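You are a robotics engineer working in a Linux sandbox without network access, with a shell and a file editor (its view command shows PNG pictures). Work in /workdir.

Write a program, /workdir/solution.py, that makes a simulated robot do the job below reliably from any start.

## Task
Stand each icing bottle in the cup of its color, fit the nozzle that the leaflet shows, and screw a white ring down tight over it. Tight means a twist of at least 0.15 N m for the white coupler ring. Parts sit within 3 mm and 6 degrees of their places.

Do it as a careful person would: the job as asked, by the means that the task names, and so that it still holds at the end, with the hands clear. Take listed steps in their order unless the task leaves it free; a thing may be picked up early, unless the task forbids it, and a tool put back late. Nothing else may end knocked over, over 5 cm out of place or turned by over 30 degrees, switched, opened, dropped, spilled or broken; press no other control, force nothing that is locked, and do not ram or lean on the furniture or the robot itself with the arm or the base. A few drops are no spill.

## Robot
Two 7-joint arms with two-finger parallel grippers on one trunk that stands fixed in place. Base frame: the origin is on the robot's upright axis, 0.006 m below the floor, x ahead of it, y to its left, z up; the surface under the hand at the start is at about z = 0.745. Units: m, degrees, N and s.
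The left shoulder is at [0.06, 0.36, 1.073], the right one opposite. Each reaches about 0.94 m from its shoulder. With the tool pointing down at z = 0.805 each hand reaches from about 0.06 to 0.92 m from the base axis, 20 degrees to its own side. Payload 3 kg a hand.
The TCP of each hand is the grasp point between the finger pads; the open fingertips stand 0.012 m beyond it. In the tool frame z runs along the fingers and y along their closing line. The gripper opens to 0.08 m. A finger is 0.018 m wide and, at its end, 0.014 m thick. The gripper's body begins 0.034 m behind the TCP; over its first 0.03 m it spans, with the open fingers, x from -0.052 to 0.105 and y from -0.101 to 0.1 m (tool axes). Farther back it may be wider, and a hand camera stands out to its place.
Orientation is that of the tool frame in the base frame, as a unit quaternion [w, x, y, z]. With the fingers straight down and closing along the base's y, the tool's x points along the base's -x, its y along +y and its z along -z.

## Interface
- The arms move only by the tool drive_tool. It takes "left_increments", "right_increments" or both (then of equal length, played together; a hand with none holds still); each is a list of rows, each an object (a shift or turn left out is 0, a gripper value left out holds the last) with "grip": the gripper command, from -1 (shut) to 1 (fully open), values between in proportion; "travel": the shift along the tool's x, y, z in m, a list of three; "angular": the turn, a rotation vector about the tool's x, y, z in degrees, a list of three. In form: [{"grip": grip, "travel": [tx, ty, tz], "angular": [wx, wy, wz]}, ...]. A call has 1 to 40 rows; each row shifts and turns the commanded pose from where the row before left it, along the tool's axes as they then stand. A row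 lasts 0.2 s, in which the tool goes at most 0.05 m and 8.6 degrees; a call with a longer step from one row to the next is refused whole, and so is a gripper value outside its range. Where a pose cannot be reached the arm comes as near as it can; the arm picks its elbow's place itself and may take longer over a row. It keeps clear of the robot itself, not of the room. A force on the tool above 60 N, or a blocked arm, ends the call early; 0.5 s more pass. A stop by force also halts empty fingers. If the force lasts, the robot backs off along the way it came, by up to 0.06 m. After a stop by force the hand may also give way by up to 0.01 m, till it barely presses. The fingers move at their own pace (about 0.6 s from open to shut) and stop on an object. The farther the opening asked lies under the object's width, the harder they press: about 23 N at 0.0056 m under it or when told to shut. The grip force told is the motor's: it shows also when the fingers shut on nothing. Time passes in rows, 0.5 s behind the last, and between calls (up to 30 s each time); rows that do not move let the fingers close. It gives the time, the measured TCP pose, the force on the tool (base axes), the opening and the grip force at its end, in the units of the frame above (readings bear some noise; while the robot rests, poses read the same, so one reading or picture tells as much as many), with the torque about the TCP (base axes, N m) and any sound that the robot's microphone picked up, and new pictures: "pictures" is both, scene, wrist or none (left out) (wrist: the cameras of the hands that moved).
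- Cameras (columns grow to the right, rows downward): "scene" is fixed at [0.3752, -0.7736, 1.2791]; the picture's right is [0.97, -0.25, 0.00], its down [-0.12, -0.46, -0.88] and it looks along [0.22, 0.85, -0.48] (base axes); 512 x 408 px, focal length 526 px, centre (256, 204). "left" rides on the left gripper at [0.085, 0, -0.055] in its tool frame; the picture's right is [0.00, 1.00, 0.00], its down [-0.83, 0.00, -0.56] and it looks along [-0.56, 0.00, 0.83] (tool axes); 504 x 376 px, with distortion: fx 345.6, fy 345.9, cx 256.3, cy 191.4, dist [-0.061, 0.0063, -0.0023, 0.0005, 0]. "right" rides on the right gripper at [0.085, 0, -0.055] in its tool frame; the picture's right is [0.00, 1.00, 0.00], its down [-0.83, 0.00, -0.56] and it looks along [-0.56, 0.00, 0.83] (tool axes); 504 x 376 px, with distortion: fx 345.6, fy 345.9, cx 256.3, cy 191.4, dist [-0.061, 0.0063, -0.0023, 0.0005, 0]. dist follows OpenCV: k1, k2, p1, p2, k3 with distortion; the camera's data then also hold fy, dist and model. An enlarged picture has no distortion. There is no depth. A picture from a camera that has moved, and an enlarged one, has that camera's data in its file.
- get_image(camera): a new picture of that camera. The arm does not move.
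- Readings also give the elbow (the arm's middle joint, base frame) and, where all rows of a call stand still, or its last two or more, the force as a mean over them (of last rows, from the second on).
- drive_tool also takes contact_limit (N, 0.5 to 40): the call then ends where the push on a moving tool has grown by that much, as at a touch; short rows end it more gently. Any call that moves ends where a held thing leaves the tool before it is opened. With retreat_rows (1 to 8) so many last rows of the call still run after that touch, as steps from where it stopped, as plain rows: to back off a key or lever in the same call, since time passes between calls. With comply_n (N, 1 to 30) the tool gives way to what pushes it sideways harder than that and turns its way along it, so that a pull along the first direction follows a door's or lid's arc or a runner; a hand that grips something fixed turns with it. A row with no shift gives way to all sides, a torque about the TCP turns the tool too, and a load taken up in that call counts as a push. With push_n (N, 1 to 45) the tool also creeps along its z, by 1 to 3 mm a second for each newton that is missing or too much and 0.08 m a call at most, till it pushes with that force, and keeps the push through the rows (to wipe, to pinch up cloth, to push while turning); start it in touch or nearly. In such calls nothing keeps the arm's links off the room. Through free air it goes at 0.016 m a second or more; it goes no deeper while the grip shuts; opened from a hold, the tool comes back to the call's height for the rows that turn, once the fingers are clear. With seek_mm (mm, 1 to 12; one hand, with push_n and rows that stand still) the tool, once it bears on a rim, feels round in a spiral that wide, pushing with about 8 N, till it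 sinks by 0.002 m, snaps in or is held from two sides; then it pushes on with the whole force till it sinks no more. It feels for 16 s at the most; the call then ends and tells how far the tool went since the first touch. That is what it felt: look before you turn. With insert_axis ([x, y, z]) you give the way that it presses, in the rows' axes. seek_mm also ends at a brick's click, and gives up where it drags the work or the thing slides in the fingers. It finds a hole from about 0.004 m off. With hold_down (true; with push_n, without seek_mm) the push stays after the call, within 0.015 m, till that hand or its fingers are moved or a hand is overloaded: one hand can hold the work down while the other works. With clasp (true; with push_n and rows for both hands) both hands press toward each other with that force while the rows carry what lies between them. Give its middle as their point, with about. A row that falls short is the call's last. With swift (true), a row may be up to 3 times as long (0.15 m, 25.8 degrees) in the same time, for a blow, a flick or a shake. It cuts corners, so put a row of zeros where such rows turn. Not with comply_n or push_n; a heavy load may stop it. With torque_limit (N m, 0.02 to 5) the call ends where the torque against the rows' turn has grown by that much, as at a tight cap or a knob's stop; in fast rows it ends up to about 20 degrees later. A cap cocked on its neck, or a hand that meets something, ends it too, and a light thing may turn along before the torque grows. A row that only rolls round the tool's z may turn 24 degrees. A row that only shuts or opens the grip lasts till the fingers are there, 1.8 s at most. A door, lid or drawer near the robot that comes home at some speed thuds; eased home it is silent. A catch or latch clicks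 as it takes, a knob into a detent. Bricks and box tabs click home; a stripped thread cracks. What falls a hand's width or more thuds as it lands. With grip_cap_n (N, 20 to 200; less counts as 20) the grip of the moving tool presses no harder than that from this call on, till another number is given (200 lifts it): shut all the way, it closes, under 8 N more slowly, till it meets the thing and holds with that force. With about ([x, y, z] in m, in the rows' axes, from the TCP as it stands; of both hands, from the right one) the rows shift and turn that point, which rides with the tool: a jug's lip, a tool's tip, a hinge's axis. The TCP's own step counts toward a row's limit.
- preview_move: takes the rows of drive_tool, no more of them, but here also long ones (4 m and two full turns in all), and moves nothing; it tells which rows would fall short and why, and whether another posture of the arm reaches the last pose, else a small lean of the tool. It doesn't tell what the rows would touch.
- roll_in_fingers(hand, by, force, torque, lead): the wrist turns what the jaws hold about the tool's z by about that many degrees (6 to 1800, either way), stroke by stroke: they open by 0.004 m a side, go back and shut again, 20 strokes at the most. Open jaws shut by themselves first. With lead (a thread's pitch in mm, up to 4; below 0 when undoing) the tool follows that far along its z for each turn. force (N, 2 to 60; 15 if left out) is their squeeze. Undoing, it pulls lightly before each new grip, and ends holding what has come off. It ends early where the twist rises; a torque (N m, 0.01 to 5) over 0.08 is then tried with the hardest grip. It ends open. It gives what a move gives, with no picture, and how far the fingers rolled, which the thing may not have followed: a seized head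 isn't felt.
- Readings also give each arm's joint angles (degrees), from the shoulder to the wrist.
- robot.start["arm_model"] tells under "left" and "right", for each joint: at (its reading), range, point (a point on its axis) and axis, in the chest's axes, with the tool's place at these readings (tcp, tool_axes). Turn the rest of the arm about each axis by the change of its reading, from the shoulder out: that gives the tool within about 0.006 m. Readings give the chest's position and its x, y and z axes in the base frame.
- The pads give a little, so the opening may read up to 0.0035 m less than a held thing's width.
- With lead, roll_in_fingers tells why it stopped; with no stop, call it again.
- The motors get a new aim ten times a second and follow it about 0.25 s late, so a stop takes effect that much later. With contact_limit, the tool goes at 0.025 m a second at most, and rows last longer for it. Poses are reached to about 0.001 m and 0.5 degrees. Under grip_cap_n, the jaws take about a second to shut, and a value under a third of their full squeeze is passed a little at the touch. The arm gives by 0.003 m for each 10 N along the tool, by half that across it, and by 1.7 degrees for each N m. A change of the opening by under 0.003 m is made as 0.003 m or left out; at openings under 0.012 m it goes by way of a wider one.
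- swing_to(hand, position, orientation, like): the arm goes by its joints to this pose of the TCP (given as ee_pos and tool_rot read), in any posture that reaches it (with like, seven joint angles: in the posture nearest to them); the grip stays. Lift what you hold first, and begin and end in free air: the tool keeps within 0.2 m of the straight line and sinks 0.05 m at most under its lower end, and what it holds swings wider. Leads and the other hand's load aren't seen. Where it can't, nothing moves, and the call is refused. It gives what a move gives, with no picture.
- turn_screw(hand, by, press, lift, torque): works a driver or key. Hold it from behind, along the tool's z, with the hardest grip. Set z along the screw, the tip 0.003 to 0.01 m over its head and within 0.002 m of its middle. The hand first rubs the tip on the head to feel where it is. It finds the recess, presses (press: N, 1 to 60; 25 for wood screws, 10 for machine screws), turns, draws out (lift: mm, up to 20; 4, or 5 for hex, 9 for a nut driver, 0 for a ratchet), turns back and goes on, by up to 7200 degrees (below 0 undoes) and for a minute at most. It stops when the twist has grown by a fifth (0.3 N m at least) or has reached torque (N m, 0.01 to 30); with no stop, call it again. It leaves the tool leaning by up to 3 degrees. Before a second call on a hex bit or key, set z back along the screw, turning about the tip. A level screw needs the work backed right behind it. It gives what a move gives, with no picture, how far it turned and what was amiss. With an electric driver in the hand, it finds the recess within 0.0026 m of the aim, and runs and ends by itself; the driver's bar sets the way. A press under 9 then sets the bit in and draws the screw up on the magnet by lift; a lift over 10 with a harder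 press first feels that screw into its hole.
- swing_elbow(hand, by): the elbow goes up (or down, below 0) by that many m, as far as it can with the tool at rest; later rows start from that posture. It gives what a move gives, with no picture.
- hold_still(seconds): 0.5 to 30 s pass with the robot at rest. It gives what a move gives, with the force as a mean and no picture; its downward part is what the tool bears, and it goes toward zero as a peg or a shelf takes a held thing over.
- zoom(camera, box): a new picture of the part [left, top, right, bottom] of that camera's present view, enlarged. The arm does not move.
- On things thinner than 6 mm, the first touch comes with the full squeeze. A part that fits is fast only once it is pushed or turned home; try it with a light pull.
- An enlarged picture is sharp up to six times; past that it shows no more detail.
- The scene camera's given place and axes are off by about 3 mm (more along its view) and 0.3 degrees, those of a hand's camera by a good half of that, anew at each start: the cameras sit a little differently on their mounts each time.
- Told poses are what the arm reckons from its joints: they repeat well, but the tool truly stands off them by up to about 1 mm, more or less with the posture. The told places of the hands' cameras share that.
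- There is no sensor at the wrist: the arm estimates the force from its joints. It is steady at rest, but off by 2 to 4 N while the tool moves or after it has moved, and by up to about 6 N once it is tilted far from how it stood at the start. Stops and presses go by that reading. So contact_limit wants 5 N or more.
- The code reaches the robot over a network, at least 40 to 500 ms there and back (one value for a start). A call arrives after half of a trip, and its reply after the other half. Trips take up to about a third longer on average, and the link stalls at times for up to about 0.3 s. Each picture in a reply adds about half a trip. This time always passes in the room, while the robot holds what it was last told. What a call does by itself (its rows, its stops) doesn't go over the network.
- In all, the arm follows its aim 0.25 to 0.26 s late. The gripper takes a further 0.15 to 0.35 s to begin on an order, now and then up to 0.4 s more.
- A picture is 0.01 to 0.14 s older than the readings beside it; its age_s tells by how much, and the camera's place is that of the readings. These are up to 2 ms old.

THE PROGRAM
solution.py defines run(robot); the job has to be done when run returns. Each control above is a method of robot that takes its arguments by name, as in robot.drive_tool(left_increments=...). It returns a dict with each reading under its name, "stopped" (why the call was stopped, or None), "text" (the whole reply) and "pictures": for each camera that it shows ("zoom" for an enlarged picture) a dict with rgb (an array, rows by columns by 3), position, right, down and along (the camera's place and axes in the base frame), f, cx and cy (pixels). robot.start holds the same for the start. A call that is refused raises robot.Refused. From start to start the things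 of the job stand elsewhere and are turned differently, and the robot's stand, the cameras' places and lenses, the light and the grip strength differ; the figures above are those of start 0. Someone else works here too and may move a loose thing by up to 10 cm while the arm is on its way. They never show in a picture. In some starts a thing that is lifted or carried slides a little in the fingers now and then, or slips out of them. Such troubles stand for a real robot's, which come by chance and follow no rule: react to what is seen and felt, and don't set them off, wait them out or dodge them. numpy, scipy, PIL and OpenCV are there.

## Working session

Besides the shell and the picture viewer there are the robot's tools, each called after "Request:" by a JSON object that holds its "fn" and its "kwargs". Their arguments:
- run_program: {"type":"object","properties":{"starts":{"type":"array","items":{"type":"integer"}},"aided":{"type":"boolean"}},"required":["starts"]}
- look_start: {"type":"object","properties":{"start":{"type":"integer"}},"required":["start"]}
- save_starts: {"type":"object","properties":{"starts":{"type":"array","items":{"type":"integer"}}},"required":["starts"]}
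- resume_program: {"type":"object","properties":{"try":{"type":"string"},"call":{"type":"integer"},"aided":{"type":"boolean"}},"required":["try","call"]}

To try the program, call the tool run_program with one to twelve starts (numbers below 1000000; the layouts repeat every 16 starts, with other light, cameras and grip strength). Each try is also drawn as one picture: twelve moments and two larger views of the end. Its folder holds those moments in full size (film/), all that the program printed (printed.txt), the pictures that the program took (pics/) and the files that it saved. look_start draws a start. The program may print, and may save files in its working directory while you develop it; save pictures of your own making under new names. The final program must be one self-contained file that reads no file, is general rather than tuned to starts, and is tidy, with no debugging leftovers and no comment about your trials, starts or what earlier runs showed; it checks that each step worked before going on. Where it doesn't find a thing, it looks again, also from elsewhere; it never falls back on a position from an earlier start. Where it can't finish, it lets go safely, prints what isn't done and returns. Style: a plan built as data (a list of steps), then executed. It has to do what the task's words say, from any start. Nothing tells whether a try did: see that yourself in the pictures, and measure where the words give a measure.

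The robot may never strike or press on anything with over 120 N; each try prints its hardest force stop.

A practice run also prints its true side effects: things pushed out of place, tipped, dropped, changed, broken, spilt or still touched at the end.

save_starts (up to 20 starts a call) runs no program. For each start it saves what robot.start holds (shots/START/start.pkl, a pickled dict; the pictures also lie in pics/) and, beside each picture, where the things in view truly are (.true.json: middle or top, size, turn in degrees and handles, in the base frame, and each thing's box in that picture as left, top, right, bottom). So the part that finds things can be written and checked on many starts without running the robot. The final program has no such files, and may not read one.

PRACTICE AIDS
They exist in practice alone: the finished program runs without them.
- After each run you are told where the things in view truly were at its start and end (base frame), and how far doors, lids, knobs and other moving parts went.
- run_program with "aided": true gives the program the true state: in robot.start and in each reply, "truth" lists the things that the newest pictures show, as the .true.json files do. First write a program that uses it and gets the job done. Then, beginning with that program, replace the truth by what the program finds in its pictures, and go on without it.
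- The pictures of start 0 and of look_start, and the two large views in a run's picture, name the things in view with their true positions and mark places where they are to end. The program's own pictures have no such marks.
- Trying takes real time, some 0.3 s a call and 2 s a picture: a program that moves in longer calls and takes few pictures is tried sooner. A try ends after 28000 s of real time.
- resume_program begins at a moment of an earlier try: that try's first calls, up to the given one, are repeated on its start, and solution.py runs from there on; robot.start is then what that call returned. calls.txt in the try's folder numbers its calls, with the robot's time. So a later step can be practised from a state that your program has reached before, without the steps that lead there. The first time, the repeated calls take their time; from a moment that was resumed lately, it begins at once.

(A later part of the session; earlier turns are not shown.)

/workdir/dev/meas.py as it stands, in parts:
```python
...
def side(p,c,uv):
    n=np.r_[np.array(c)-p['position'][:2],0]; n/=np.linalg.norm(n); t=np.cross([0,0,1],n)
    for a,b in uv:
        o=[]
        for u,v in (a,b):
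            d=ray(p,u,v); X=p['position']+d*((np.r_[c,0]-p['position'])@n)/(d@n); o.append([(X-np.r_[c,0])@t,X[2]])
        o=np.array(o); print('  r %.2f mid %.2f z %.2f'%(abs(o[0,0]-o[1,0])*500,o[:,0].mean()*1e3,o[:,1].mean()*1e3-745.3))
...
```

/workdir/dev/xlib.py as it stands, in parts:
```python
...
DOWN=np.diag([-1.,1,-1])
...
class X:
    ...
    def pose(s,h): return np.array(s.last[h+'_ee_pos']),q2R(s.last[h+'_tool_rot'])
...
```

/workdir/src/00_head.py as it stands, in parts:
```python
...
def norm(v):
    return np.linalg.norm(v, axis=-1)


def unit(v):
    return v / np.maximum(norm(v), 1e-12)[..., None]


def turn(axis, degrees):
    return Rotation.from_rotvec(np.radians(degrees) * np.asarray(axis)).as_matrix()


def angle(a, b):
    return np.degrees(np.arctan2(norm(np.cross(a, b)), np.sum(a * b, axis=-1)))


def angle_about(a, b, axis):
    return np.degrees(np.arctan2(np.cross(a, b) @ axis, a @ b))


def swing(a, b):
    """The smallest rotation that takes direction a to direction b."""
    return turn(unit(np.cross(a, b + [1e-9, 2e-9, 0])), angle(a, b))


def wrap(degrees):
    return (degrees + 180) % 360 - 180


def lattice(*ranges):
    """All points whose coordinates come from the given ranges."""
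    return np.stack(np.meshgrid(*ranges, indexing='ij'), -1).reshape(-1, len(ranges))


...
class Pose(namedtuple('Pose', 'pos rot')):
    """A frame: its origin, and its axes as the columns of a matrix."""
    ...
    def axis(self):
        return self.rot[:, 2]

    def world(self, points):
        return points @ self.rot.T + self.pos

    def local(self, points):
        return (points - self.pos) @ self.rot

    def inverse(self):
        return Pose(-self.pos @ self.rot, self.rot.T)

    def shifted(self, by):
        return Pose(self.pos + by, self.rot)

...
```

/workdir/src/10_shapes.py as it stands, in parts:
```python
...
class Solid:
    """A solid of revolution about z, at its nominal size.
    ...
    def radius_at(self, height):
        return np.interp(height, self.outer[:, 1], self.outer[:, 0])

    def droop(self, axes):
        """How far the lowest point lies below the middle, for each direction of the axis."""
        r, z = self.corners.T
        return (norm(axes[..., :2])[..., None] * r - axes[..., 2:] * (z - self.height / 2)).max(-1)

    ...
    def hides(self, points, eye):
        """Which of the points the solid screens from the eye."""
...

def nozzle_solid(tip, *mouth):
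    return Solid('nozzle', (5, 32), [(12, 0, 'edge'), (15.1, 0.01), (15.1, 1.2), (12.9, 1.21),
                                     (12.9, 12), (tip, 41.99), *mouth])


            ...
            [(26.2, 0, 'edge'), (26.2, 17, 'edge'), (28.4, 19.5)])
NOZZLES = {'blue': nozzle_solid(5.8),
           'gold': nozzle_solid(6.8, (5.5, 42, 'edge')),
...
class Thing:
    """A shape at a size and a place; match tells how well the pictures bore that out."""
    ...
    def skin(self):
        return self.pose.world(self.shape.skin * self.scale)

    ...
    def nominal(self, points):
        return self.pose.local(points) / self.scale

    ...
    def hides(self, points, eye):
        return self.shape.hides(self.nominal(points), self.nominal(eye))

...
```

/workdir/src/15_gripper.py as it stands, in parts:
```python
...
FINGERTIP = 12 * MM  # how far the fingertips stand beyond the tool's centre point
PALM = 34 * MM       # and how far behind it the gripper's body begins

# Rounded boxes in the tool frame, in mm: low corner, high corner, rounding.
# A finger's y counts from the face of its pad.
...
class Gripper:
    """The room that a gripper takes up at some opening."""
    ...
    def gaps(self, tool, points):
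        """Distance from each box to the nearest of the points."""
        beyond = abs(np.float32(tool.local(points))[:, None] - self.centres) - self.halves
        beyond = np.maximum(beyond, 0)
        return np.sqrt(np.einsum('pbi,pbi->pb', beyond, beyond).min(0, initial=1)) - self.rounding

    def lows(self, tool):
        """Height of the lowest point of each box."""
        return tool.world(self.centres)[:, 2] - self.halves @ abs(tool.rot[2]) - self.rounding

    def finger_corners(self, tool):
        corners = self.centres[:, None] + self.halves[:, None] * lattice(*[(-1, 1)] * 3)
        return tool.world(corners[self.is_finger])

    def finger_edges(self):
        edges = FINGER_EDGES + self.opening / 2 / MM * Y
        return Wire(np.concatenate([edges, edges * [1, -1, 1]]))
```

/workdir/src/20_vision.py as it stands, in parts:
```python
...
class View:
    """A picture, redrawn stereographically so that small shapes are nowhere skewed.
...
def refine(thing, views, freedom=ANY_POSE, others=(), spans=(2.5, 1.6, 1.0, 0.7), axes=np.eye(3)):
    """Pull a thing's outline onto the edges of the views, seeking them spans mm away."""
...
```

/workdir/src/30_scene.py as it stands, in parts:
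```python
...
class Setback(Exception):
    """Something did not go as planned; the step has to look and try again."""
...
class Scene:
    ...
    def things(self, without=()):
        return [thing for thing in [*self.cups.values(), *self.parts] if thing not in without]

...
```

```bash
cd /workdir && ls runs | tr '\n' ' '; f=$(grep -l "fwd25 high" runs/*/printed.txt | tail -1); echo $f; grep -av '^ *$' $f | cut -c1-190 | sed -n '3p;10,32p'; f=$(grep -l "^P50" runs/*/printed.txt | tail -1); echo $f; grep -av '^ *$' $f | sed 's/\[(.*)\]//' | cut -c1-170
```

```text
003_start0 004_start0 005_start0 006_start0 007_start0 007_start16 007_start32 008_start0 009_start48 009_start64 010_start64 011_start64 012_start64 013_start64 014_start48 015_start48 016_start48 017_start48 018_start101 018_start104 018_start106 018_start107 018_start113 018_start124 019_start101 019_start102 019_start103 019_start104 019_start106 019_start107 019_start109 019_start110 019_start111 019_start113 019_start124 019_start98 runs/016_start48/printed.txt
park 2.1 [0.3593, 0.3798, 1.1495] [-1.8, -48.2, -1.5, 148.7, -1.1, 79.5, -2.6] E [-0.121, 0.356, 1.3451] [-0.1, -0.6, -0.7] []
right_joint angles: [11.9, 16.1, 4.4, 107.7, -1.5, 56.4, 16.9]
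right_elbow: [0.222, -0.3189, 1.3541]
chest position: [-0.0002, -0.0, 1.073]
chest axes: [[1.0, 0.0001, 0.0001], [-0.0001, 1.0, 0.0], [-0.0001, 0.0, 1.0]]
fwd25 high 4.4 [0.4517, -0.1995, 1.0502] [14.0, -30.3, 10.4, 159.6, -10.1, 27.7, 32.2] E [-0.0309, -0.3672, 1.387] [0.1, -1.1, -0.4] []
fwd25 near 6.2 [0.3798, -0.3993, 1.0499] [17.1, -63.0, -32.3, 173.9, -38.9, 43.9, 18.1] E [-0.166, -0.4758, 1.2789] [0.6, 0.2, 0.0] []
fwd25 far 8.0 [0.6498, -0.4012, 1.0502] [57.0, -0.9, -61.1, 131.1, 2.0, 24.7, -5.8] E [0.1399, -0.3699, 1.39] [-0.2, -0.7, -1.6] []
down 10.5 [0.5499, -0.2014, 0.8785] [62.5, 17.5, -43.1, 134.1, 20.6, 34.5, 3.7] E [0.1811, -0.2511, 1.3559] [0.5, 0.8, -0.1] []
fwd52 14.6 [0.55, -0.1988, 0.8794] [113.8, 76.8, -72.2, 140.8, 142.7, 28.0, -60.4] E [0.005, -0.0422, 1.1199] [-0.3, -0.6, -1.6] []
down 16.5 [0.549, -0.2002, 0.8812] [95.0, 53.9, -79.0, 129.1, 65.2, 60.6, -23.9] E [0.1181, -0.0889, 1.246] [0.1, 1.5, 0.2] []
back33 18.0 [0.5506, -0.2007, 0.8793] [70.7, 55.3, -67.9, 104.0, 47.7, 95.3, -16.9] E [0.2241, -0.1239, 1.2279] [0.5, 1.5, 0.0] []
back52 19.2 [0.5498, -0.1995, 0.8801] [55.8, 61.2, -59.3, 85.4, 43.2, 116.7, -14.4] E [0.286, -0.1539, 1.1882] [0.4, 0.9, -0.8] []
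down 21.2 [0.55, -0.2006, 0.8798] [94.3, 52.5, -78.3, 129.2, 64.9, 59.6, -23.6] E [0.121, -0.094, 1.252] [0.7, 1.7, -0.3] []
toleft52 24.2 [0.5504, -0.1994, 0.9003] [66.0, 30.7, -64.7, 132.0, 87.1, 78.7, -143.4] E [0.2059, -0.2152, 1.3269] [0.0, 1.7, -0.5] []
toright33 26.7 [0.5504, -0.2009, 0.8995] [100.4, 68.5, -80.4, 121.7, 40.9, 65.1, -93.6] E [0.0858, -0.0509, 1.1761] [0.6, -0.1, -1.5] []
down 29.7 [0.5498, -0.1993, 0.8809] [96.8, 65.9, -83.8, 128.3, 74.6, 71.0, -27.8] E [0.107, -0.06, 1.1941] [0.2, 0.3, -0.2] []
toright52 32.4 [0.5498, -0.1998, 0.9] [111.0, 87.1, -80.3, 127.0, 42.7, 55.8, 74.6] E [0.0228, -0.036, 1.075] [1.2, -0.9, -2.8] []
toleft33 35.3 [0.5504, -0.1994, 0.8994] [72.2, 34.7, -68.0, 125.0, 67.9, 75.7, 35.0] E [0.1958, -0.188, 1.3151] [0.0, 1.3, 0.0] []
down 37.9 [0.5496, -0.1998, 0.8806] [89.2, 37.4, -70.5, 130.9, 50.6, 47.6, -16.1] E [0.141, -0.147, 1.3071] [0.0, 0.7, 0.3] []
near 39.8 [0.3298, -0.3002, 0.7999] [106.8, 19.3, -72.4, 169.0, 75.4, 18.9, -39.0] E [0.0979, -0.215, 1.3631] [1.2, 1.2, -1.5] []
down 41.7 [0.5503, -0.1995, 0.8791] [89.0, 38.0, -70.3, 130.6, 51.1, 48.0, -16.2] E [0.141, -0.1449, 1.3049] [-0.1, -0.1, -0.6] []
cross 45.5 [0.4982, 0.2495, 0.9521] [63.6, 44.9, -13.9, 70.1, 10.8, 66.3, 49.2] E [0.2018, -0.1182, 1.2399] [-0.5, -0.1, -1.3] []
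down 48.0 [0.5506, -0.2008, 0.8776] [45.0, 14.4, -26.3, 134.1, 12.7, 33.6, 8.5] E [0.192, -0.28, 1.3609] [-0.5, 1.8, -0.7] []
runs/017_start48/printed.txt
0 101.0 [0.6549, 0.028, 0.8311] j7 -111.3 [-0.2, 0.4, -0.9] [0.16, 0.06, 0.09] 0.038   rel 66 off [0. 0. 0.]
above 104.9 [0.6555, 0.028, 0.845] j7 -111.5 [0.8, 0.9, -0.4] [0.24, 0.15, 0.08] 0.0311   rel 66 off [0. 0. 0.]
  stopped: stopped in row 5 (right hand): the force on the tool changed by as much as was asked; the commanded pose now lies on the row's line, as far along as the tool g
touch 106.6 [0.6554, 0.0283, 0.8394] j7 -111.4 [1.0, 1.8, -0.1] [0.03, 0.21, 0.15] 0.0311 stopped in row 5 (right hand): the force on the tool changed by as much as was a
P12 109.0 [0.6555, 0.0285, 0.8393] j7 -111.2 [0.7, 0.2, 11.7] [-0.1, 0.28, 0.13] 0.0313   rel 66 off [-1.5 -0.6 -7.3]
  turn 110.0 [0.657, 0.0274, 0.8395] j7 -100.4 [2.3, -0.6, 10.4] [-0.22, 0.12, 0.16] 0.0313   rel 65 off [-1.5 -0.6 -7.3]
  turn 110.9 [0.6567, 0.0273, 0.8395] j7 -89.4 [2.3, -3.4, 12.0] [-0.11, 0.2, 0.14] 0.0313   rel 63 off [-1.5 -0.6 -7.3]
  turn 111.8 [0.6566, 0.0273, 0.8395] j7 -78.6 [0.1, -2.0, 12.1] [-0.1, 0.11, 0.16] 0.0313   rel 62 off [-1.5 -0.6 -7.3]
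P20 114.7 [0.6565, 0.0273, 0.8394] j7 -78.4 [1.2, -3.7, 21.8] [-0.2, 0.22, 0.13] 0.0313   rel 62 off [ -3.7  -0.4 -12.4]
  turn 115.6 [0.656, 0.0271, 0.8393] j7 -67.7 [1.2, -4.3, 21.0] [-0.22, 0.32, 0.06] 0.0313   rel 58 off [ -3.7  -0.4 -12.4]
  turn 116.6 [0.6556, 0.0269, 0.8393] j7 -56.9 [1.8, -4.2, 20.7] [-0.33, 0.38, 0.12] 0.0313   rel 56 off [ -3.7  -0.4 -12.4]
  turn 117.5 [0.655, 0.0267, 0.8393] j7 -46.1 [-0.1, -4.8, 20.3] [0.04, 0.24, 0.28] 0.0311   rel 53 off [ -3.7  -0.4 -12.4]
P30 120.4 [0.655, 0.0266, 0.8392] j7 -46.0 [0.1, -5.8, 29.8] [0.02, 0.35, 0.24] 0.0311   rel 53 off [ -4.4  -1.4 -19.2]
  turn 121.3 [0.655, 0.0268, 0.8392] j7 -35.2 [-2.7, -5.8, 30.2] [-0.05, 0.43, 0.06] 0.0311   rel 49 off [ -4.4  -1.4 -19.2]
  turn 122.3 [0.655, 0.0272, 0.8391] j7 -24.1 [-1.2, -6.6, 30.2] [0.11, 0.2, 0.28] 0.0313   rel 47 off [ -4.4  -1.4 -19.2]
  turn 123.2 [0.6547, 0.0276, 0.8392] j7 -13.5 [-2.8, -5.5, 31.6] [-0.09, 0.07, 0.18] 0.0313   rel 47 off [ -4.4  -1.4 -19.2]
P40 126.1 [0.6546, 0.0276, 0.8391] j7 -13.5 [-1.7, -2.2, 39.8] [-0.09, 0.1, 0.1] 0.0313   rel 47 off [ -5.6  -3.2 -25. ]
  turn 127.0 [0.655, 0.0278, 0.8391] j7 -2.8 [-2.0, -3.3, 39.3] [-0.04, 0.17, 0.17] 0.0313   rel 46 off [ -5.6  -3.2 -25. ]
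  turn 128.0 [0.655, 0.028, 0.8392] j7 8.2 [-1.6, -3.4, 39.1] [-0.01, -0.07, 0.26] 0.0313   rel 47 off [ -5.6  -3.2 -25. ]
  turn 128.9 [0.6557, 0.028, 0.8391] j7 19.0 [1.7, -0.6, 37.0] [-0.28, 0.09, 0.3] 0.0313   rel 46 off [ -5.6  -3.2 -25. ]
P50 130.3 [0.6556, 0.0279, 0.839] j7 19.2 [-0.3, -1.7, 49.1] [-0.45, 0.12, 0.26] 0.0313   rel 47 off [ -6.9  -4.1 -31.7]
  turn 131.2 [0.6559, 0.0278, 0.8391] j7 30.0 [0.4, -1.6, 48.4] [-0.53, 0.14, 0.2] 0.0313   rel 46 off [ -6.9  -4.1 -31.7]
  turn 132.2 [0.6561, 0.0274, 0.8392] j7 40.6 [3.6, 0.0, 47.9] [-0.69, 0.23, 0.2] 0.0313   rel 47 off [ -6.9  -4.1 -31.7]
  turn 133.2 [0.6562, 0.0273, 0.8393] j7 51.2 [2.1, -2.0, 49.6] [-0.59, 0.47, 0.35] 0.0313   rel 47 off [ -6.9  -4.1 -31.7]
end 134.4 [0.6557, 0.0278, 0.8393] j7 51.4 [0.6, 0.2, 0.6] [0.08, 0.13, 0.08] 0.0313   rel 46 off [0. 0. 0.]
```

```bash
cd /workdir && python - <<'E'
import re
def sub(f,a,b):
    s=open(f).read(); assert s.count(a)==1,(f,a,s.count(a)); open(f,'w').write(s.replace(a,b))
sub('src/10_shapes.py','''def nozzle_solid(tip, *mouth):
    return Solid('nozzle', (5, 32), [(12, 0, 'edge'), (15.1, 0.01), (15.1, 1.2), (12.9, 1.21),
                                     (12.9, 12), (tip, 41.99), *mouth])
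''','''def nozzle_solid(tip, mouth):
    return Solid('nozzle', (5, 32), [(15.1, 0), (15.1, 1.2), (12.9, 1.21), (12.9, 12), (tip, 42)],
                 [(12, 0, 'edge'), (11, 11), (1, 13), (1, 41.99), mouth])
''')
sub('src/10_shapes.py',"nozzle_solid(5.8),","nozzle_solid(5.8, (4.5, 42)),")
sub('src/15_gripper.py','''        """Distance from each box to the nearest of the points."""
        beyond = abs(np.float32(tool.local(points))[:, None] - self.centres) - self.halves
        beyond = np.maximum(beyond, 0)
        return np.sqrt(np.einsum('pbi,pbi->pb', beyond, beyond).min(0, initial=1)) - self.rounding
''','''        """Distance from each box to the nearest of the points, up to AMPLE."""
        points = np.float32(tool.rot.T) @ points.T - np.float32(tool.pos @ tool.rot)[:, None]
        points = points[:, (points[2] < FINGERTIP + AMPLE) & (abs(points[0]) < 0.14) & (abs(points[1]) < 0.13)]
        gaps = []
        for centre, half, rounding in zip(self.centres, self.halves, self.rounding):
            beside = points[:, abs(points[2] - centre[2]) < half[2] + rounding + AMPLE]
            beyond = np.maximum(abs(beside - centre[:, None]) - half[:, None], 0)
            gaps.append(min(np.sqrt((beyond ** 2).sum(0).min(initial=1)) - rounding, AMPLE))
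        return np.array(gaps)
''')
sub('src/15_gripper.py','''PALM = 34 * MM       # and how far behind it the gripper's body begins
''','''PALM = 34 * MM       # and how far behind it the gripper's body begins
AMPLE = 20 * MM      # a gap that is wide enough to pass at speed
''')
E
cat > src/40_arm.py <<'E'
# ---------------------------------------------------------------------------- arms

Posture = namedtuple('Posture', 'wrist elbow stretch bend twist')
BRISK, GENTLE = 48 * MM, 3 * MM  # the length of a row


class Arm:
    """One arm with its gripper and its camera."""
    UPPER_ARM, FOREARM, WRIST, HAND = 0.3266, 0.3928, 0.088, 0.207
    FOREARM_CRANK = 12
    RESTING_JOINTS = [0, -48, 0, 149, 0, 80, 0]

    def __init__(self, robot, side):
        self.robot, self.side = robot, side
        self.sign = 1 if side == 'left' else -1
        self.note(robot.start)
        self.shoulder = np.add(robot.start['chest position'], robot.start['arm_model'][side]['point'][0])
        self.rest = Pose(self.shoulder + [0.3, -0.02 * self.sign, 0.08], DOWN)
        self.calibrate(View(self.picture()))

    def calibrate(self, view):
        """Find how the camera sits on its mount, from where it shows the fingers."""
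        self.camera = self.tool.inverse() @ Pose(view.eye, view.axes)
        edges = Gripper(self.opening).finger_edges()
        fingers = max((refine(Thing(edges, 1, self.tool.shifted(seed * MM)), [view], UPRIGHT, spans=(1.5, 0.8, 0.3))
                       for seed in lattice([-2, 2], [-2, 2], [-4, 0, 4])), key=lambda fit: fit.match)
        self.mount = -self.tool.local(fingers.pose.pos) * (fingers.match > 0.55)

    # Readings

    def note(self, reply):
        w, x, y, z = reply[self.side + '_tool_rot']
        self.tool = Pose(np.array(reply[self.side + '_ee_pos']), Rotation.from_quat([x, y, z, w]).as_matrix())
        self.force = np.array(reply[self.side + '_contact_force'])
        self.torque = np.array(reply[self.side + '_ft_torque'])
        self.opening = reply[self.side + '_gripper_width']
        self.elbow = np.array(reply[self.side + '_elbow'])
        return reply['stopped']

    def picture(self):
        return self.robot.get_image(camera=self.side)['pictures'][self.side]

    def look(self, leaflet=None):
        shift = self.tool.rot @ self.mount
        view = View(self.picture(), shift, Gripper(self.opening).finger_corners(self.tool), leaflet)
        self.tool = Pose(view.eye - shift, view.axes) @ self.camera.inverse()
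        return view

    # Reach

    def posture(self, tool):
        """How the arm stands with its elbow in the plane of the shoulder and the tool's axis."""
        flange = tool.pos - self.HAND * tool.axis - self.shoulder
        outward = unit(flange - flange @ tool.axis * tool.axis)
        wrist = flange - self.WRIST * outward
        a, b, c = self.UPPER_ARM, self.FOREARM, norm(wrist)
        at_shoulder, at_wrist = np.degrees(np.arccos(np.clip(
            [(a * a + c * c - b * b) / (2 * a * c), (b * b + c * c - a * a) / (2 * b * c)], -1, 1)))
        elbow = turn(np.cross(tool.axis, outward), at_shoulder) @ wrist * a / c
        return Posture(self.shoulder + wrist, self.shoulder + elbow, c,
                       angle(wrist, tool.axis) - at_wrist - self.FOREARM_CRANK,
                       wrap(angle_about(outward, -tool.rot[:, 0], tool.axis) - 45 * self.sign))

    def strain(self, tool):
        """Near 0 for an easy pose, more toward the arm's limits and infinite beyond them."""
        _, _, stretch, bend, twist = self.posture(tool)
        from_other_hand = norm(tool.pos[:2] - self.rest.pos[:2] * [1, -1])
        slack = np.array([(0.695 - stretch) / 0.04, (stretch - 0.21) / 0.06, (bend + 15) / 30,
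                          (150 - abs(twist)) / 40, (from_other_hand - 0.22) / 0.1])
        return np.inf if slack.min() < 0 else np.sum(np.maximum(1 - slack, 0) ** 2)

    def way(self, start, goal, step=BRISK):
        """Poses from start to goal that roll the wrist the way its range allows."""
        tip = Rotation.from_matrix(swing(start.axis, goal.axis))
        twist = self.posture(goal).twist - self.posture(start).twist
        roll = twist + wrap(angle_about(tip.apply(start.rot[:, 0]), goal.rot[:, 0], goal.axis) - twist)
        count = int(max(norm(goal.pos - start.pos) / step, np.hypot(np.degrees(tip.magnitude()), roll) / 8.4)) + 1
        return [Pose(start.pos + share * (goal.pos - start.pos),
                     Rotation.from_rotvec(share * tip.as_rotvec()).as_matrix() @ start.rot @ turn(Z, share * roll))
                for share in np.linspace(0, 1, count + 1)]

    # Motion

    def drive(self, rows, **options):
        """Play the rows; tells why they were stopped, if they were."""
        for first in range(0, len(rows), 40):
            increments = {self.side + '_increments': rows[first:first + 40]}
            stopped = self.note(self.robot.drive_tool(**increments, **options))
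            if stopped:
                return stopped
        return None

    def glide(self, goal, step=BRISK, **options):
        poses = self.way(self.tool, goal, step)
        return self.drive([{'travel': a.local(b.pos).tolist(),
                            'angular': Rotation.from_matrix(a.rot.T @ b.rot).as_rotvec(degrees=True).tolist()}
                           for a, b in zip(poses, poses[1:])], **options)

    def move(self, goal, step=BRISK):
        """Go to a pose through free air."""
        stopped = self.glide(goal, step)
        if stopped:
            raise Setback(stopped)

    def settle(self, goal, within=0.5 * MM):
        """Take out what the last move left over."""
        for _ in range(3):
            if norm(self.tool.pos - goal.pos) > within or angle(self.tool.axis, goal.axis) > 1:
                self.move(goal)
        if norm(self.tool.pos - goal.pos) > within + 3 * MM or angle(self.tool.rot.T, goal.rot.T).max() > 4:
            raise Setback(f'the {self.side} arm fell short of a pose')

    def feel(self, goal, step=GENTLE, force=7):
        """Go toward a pose; tells whether something was touched on the way."""
        return bool(self.glide(goal, step, contact_limit=force))

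    def shift(self, by, rows):
        """Shift the pose that the motors aim at, wherever the tool is held up."""
        return self.drive([{'travel': (by @ self.tool.rot / rows).tolist()}] * rows)

    def roll(self, degrees, step):
        rows = int(abs(degrees) / step) + 1
        return self.drive([{'angular': [0, 0, degrees / rows]}] * rows)

    def grip(self, opening):
        self.drive([{'grip': float(np.clip(opening / 0.04 - 1, -1, 1))}])

    def wait(self, seconds):
        self.note(self.robot.hold_still(seconds=seconds))

    def raise_elbow(self):
        """Bring the elbow back up if it has wandered."""
        sag = self.posture(self.tool).elbow[2] - self.elbow[2]
        if sag > 0.012:
            with suppress(self.robot.Refused):
                self.note(self.robot.swing_elbow(hand=self.side, by=float(sag)))


E
cat > src/45_planner.py <<'E'
# ------------------------------------------------------------------------ planning

PAD = 7 * MM     # where the pads bear on a part, beyond the tool's centre point
HOVER = 55 * MM  # how far back along its axis the tool begins and ends a grasp
HEADINGS = range(0, 360, 15)
PITCHES = [0] + [way * pitch for pitch in (12, 24, 35, 42, 48, 54, 60, 70) for way in (1, -1)]
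RISES = {'bottle': (0, 4), 'nozzle': (0, 5, 12, 18), 'ring': (0, -3, 4)}  # mm above the usual grasp

# A way to hold a part where it is or is to be: the tool's pose, and the opening to come and go with.
Hold = namedtuple('Hold', 'cost arm part tool opening')


def grasp_of(part, pitch, rise):
    """The tool's pose in a part's frame, pitched about the line on which the fingers close."""
    usual = {'bottle': part.shape.height * part.scale + 3 * MM - PALM - PAD, 'ring': 11 * MM, 'nozzle': 0}
    corner = (FINGERTIP - PAD) * np.cos(np.radians(pitch)) + 9 * MM * abs(np.sin(np.radians(pitch)))
    rot = turn(Y, pitch) @ DOWN
    return Pose((max(usual[part.shape.name], corner + 2.7 * MM) + rise) * Z - PAD * rot[:, 2], rot)


def width_at(part, tool):
    """How thick a part is between the fingertips."""
    lowest = part.nominal(tool.world(FINGERTIP * Z + 9 * MM * np.array([X, -X])))[:, 2].min()
    return 2 * part.scale * part.shape.radius_at(max(lowest, 3 * MM))


def placed(part, middle, rot):
    return replace(part, pose=Pose(middle - rot[:, 2] * part.shape.height * part.scale / 2, rot))


class Planner:
    """Chooses grasps, routes and viewpoints that keep clear of all that the scene holds now."""

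    def __init__(self, scene, arms):
        self.scene, self.arms = scene, arms
        self.points = np.float32(np.concatenate([scene.fixed.data] + [thing.skin for thing in scene.things()]))
        self.tree = cKDTree(self.points)

    def distances(self, points):
        return np.minimum(self.tree.query(points, distance_upper_bound=0.1)[0], points[:, 2] - self.scene.table)

    def crowding(self, arm, gripper, tool):
        """Near 0 with room all round the hand, more near things and infinite where it would touch."""
        least = np.where(gripper.is_finger, 1 * MM, 2.5 * MM)
        over_table = gripper.lows(tool) - self.scene.table - least
        if over_table.min() < 0 or self.distances(np.array(arm.posture(tool)[:2])).min() < 0.08:
            return np.inf
        slack = np.append(gripper.gaps(tool, self.points) - least, over_table[~gripper.is_finger].min())
        return np.inf if slack.min() < 0 else np.sum(np.maximum(1 - slack / (10 * MM), 0) ** 2)

    def screened(self, point, eye):
        """The share of the sight lines to around a point that other things block."""
        points = point + lattice(*[(-8 * MM, 8 * MM)] * 3)
        screens = [thing for thing in self.scene.things() if 0.02 < norm((thing.middle - point)[:2]) < 0.2]
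        return np.any([screen.hides(points, eye) for screen in screens + [self.scene.leaflet]], 0).mean()

    def best_hold(self, arm, parts, grasp):
        """The best among several poses of one part to hold it in, or None."""
        best = None
        for part in parts:
            tool = part.pose @ grasp
            way = [tool.shifted(-share * HOVER * tool.axis) for share in (0, 0.2, 0.5, 1)]
            cost = max(arm.strain(way[0]), arm.strain(way[-1]))
            cost += abs(arm.posture(tool).twist - arm.posture(arm.tool).twist) / 400
            if cost >= (best.cost if best else np.inf):
                continue
            for margin in (13 * MM, 8 * MM, 4.5 * MM):
                gripper = Gripper(min(width_at(part, tool) + 2 * margin, 0.08))
                total = cost + self.crowding(arm, gripper, tool) + (13 - margin / MM) ** 2 / 80
                if total < (best.cost if best else np.inf):
                    total += 2 * self.screened(part.middle, way[-1].world(arm.camera.pos))
                if total < (best.cost if best else np.inf) \
                        and all(self.crowding(arm, gripper, pose) < np.inf for pose in way[1:]):
                    best = Hold(total, arm, part, tool, gripper.opening)
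        return best

    def free_spots(self, arm, origin, target):
        """Bare places on the table within easy reach, from which one hand can go on to the target."""
        spots = np.insert(self.scene.spots[::23], 2, self.scene.table + 0.02, 1)
        tall = np.concatenate([self.points[self.points[:, 2] > self.scene.table + 0.045, :2]]
                              + [cup.skin[:, :2] for cup in self.scene.cups.values()])
        spots = spots[(spots[:, 0] > self.scene.spots[:, 0].min() + 0.12)
                      & (cKDTree(self.points[::3, :2]).query(spots[:, :2])[0] > 0.05)
                      & (cKDTree(tall[::3]).query(spots[:, :2])[0] > 0.075)]
        nearest = min(self.arms, key=lambda hand: norm(hand.shoulder - target))
        onward = arm if arm.strain(self.upright_tool(arm, target)) < 0.7 else nearest
        costs = [sum(hand.strain(self.upright_tool(hand, spot)) for hand in (arm, onward))
                 + 2 * norm(spot - origin) + norm(spot - target) for spot in spots]
        chosen = []
        for index in np.argsort(costs):
            if costs[index] < np.inf and all(norm(spots[index] - spot) > 0.05 for spot in chosen):
                chosen.append(spots[index])
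        return chosen[:8]

    @staticmethod
    def upright_tool(arm, point, twist=0):
        """The tool straight down at a point, its wrist so far from the middle of its range."""
        return Pose(point, DOWN @ turn(Z, twist - arm.posture(Pose(point, DOWN)).twist))

    def setting_down(self, arm, part, grasp, seat, target):
        """How to put a part that is held like this on its seat or else on the table: standing,
        or leaning so little that it falls on its foot, or, if it was upside down, on its side."""
        pitch = angle_about(-Z, grasp.axis, Y)
        if seat and abs(pitch) < 10:
            hold = self.best_hold(arm, [placed(part, seat.middle, turn(Z, h)) for h in HEADINGS], grasp)
            if hold:
                return hold
        spots = self.free_spots(arm, part.middle, target)
        for tilt in (0, 10, 18, 90)[:1 if abs(pitch) < 20 else 4 if part.tilt > 125 else 3]:
            rot = turn(Y, -np.sign(pitch) * tilt)
            level = self.scene.table + part.scale * part.shape.droop(rot[:, 2])
            for spot in spots:
                poses = [placed(part, np.append(spot[:2], level), turn(Z, h) @ rot) for h in HEADINGS]
                hold = self.best_hold(arm, poses, grasp)
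                if hold:
                    return hold._replace(cost=hold.cost + 3 + tilt / 12)
        return None

    def picking_up(self, part, seat, target):
        """How to take a part so that it can be set down well, or None."""
        x, y, _ = part.pose.axis
        frame = turn(Z, np.degrees(np.arctan2(y, x))) @ turn(Y, part.tilt)
        poses = [placed(part, part.middle, frame @ turn(Z, heading)) for heading in HEADINGS]
        options = sorted((abs(pitch) / 30 + abs(rise) / 6, pitch, rise)
                         for pitch in PITCHES for rise in RISES[part.shape.name])
        best = None
        for (cost, pitch, rise), arm in itertools.product(options, self.arms):
            detour = 3 * bool(pitch or not seat)
            if best and cost + detour >= best.cost:
                continue
            grasp = grasp_of(part, pitch, rise * MM)
            start = self.best_hold(arm, poses, grasp)
            if start and not (best and cost + detour + start.cost >= best.cost):
                end = self.without(part).setting_down(arm, part, grasp, seat, target)
                if end and not (best and cost + start.cost + end.cost >= best.cost):
                    best = start._replace(cost=cost + start.cost + end.cost)
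        return best

    def route(self, arm, goal, load=None):
        """Up, across and down, no higher than needed.  load is a held part's skin in the tool's frame."""
        gripper, table = Gripper(arm.opening), self.scene.table

        def clear(tool):
            return (gripper.gaps(tool, self.points).min() >= AMPLE and gripper.lows(tool).min() > table + AMPLE
                    and (load is None or self.distances(tool.world(load)).min() > AMPLE))

        for height in table + np.arange(0.15 if load is None else 0.04, 0.4, 0.015):
            start, end = (pose.shifted(max(height - pose.pos[2], 0) * Z) for pose in (arm.tool, goal))
            if clear(end) and all(map(clear, arm.way(start, end, AMPLE))):
                break
        return [corner for corner, other in ((start, arm.tool), (end, goal))
                if norm(corner.pos - other.pos) > 3 * MM] + [goal]

    def viewpoints(self, arm, point, distance, count, headings):
        """Tool poses from which the camera sees a point well, each from another side."""
        gripper, options = Gripper(0.08), []
        for heading, (slope, farther) in itertools.product(headings, lattice((56, 44, 68, 34), (0, 0.04, 0.1))):
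            rot = turn(Z, heading) @ turn(Y, slope - 56) @ DOWN
            tool = Pose(point - rot @ arm.camera.world((distance + farther) * Z), rot)
            cost = arm.strain(tool) + abs(slope - 56) / 40 + 8 * farther
            if cost < np.inf and gripper.lows(tool).min() > self.scene.table + 0.1:
                options.append((cost + abs(arm.posture(tool).twist - arm.posture(arm.tool).twist) / 400, heading, tool))
        chosen = {}
        for blocked in (0.1, 0.5, 1.1):
            for _, heading, tool in sorted(options, key=lambda option: option[0]):
                if (len(chosen) < count and all(abs(wrap(heading - other)) > 50 for other in chosen)
                        and self.crowding(arm, gripper, tool) == 0
                        and self.screened(point, tool.world(arm.camera.pos)) < blocked):
                    chosen[heading] = tool
        return list(chosen.values())


E
```

```text
(no output)
```

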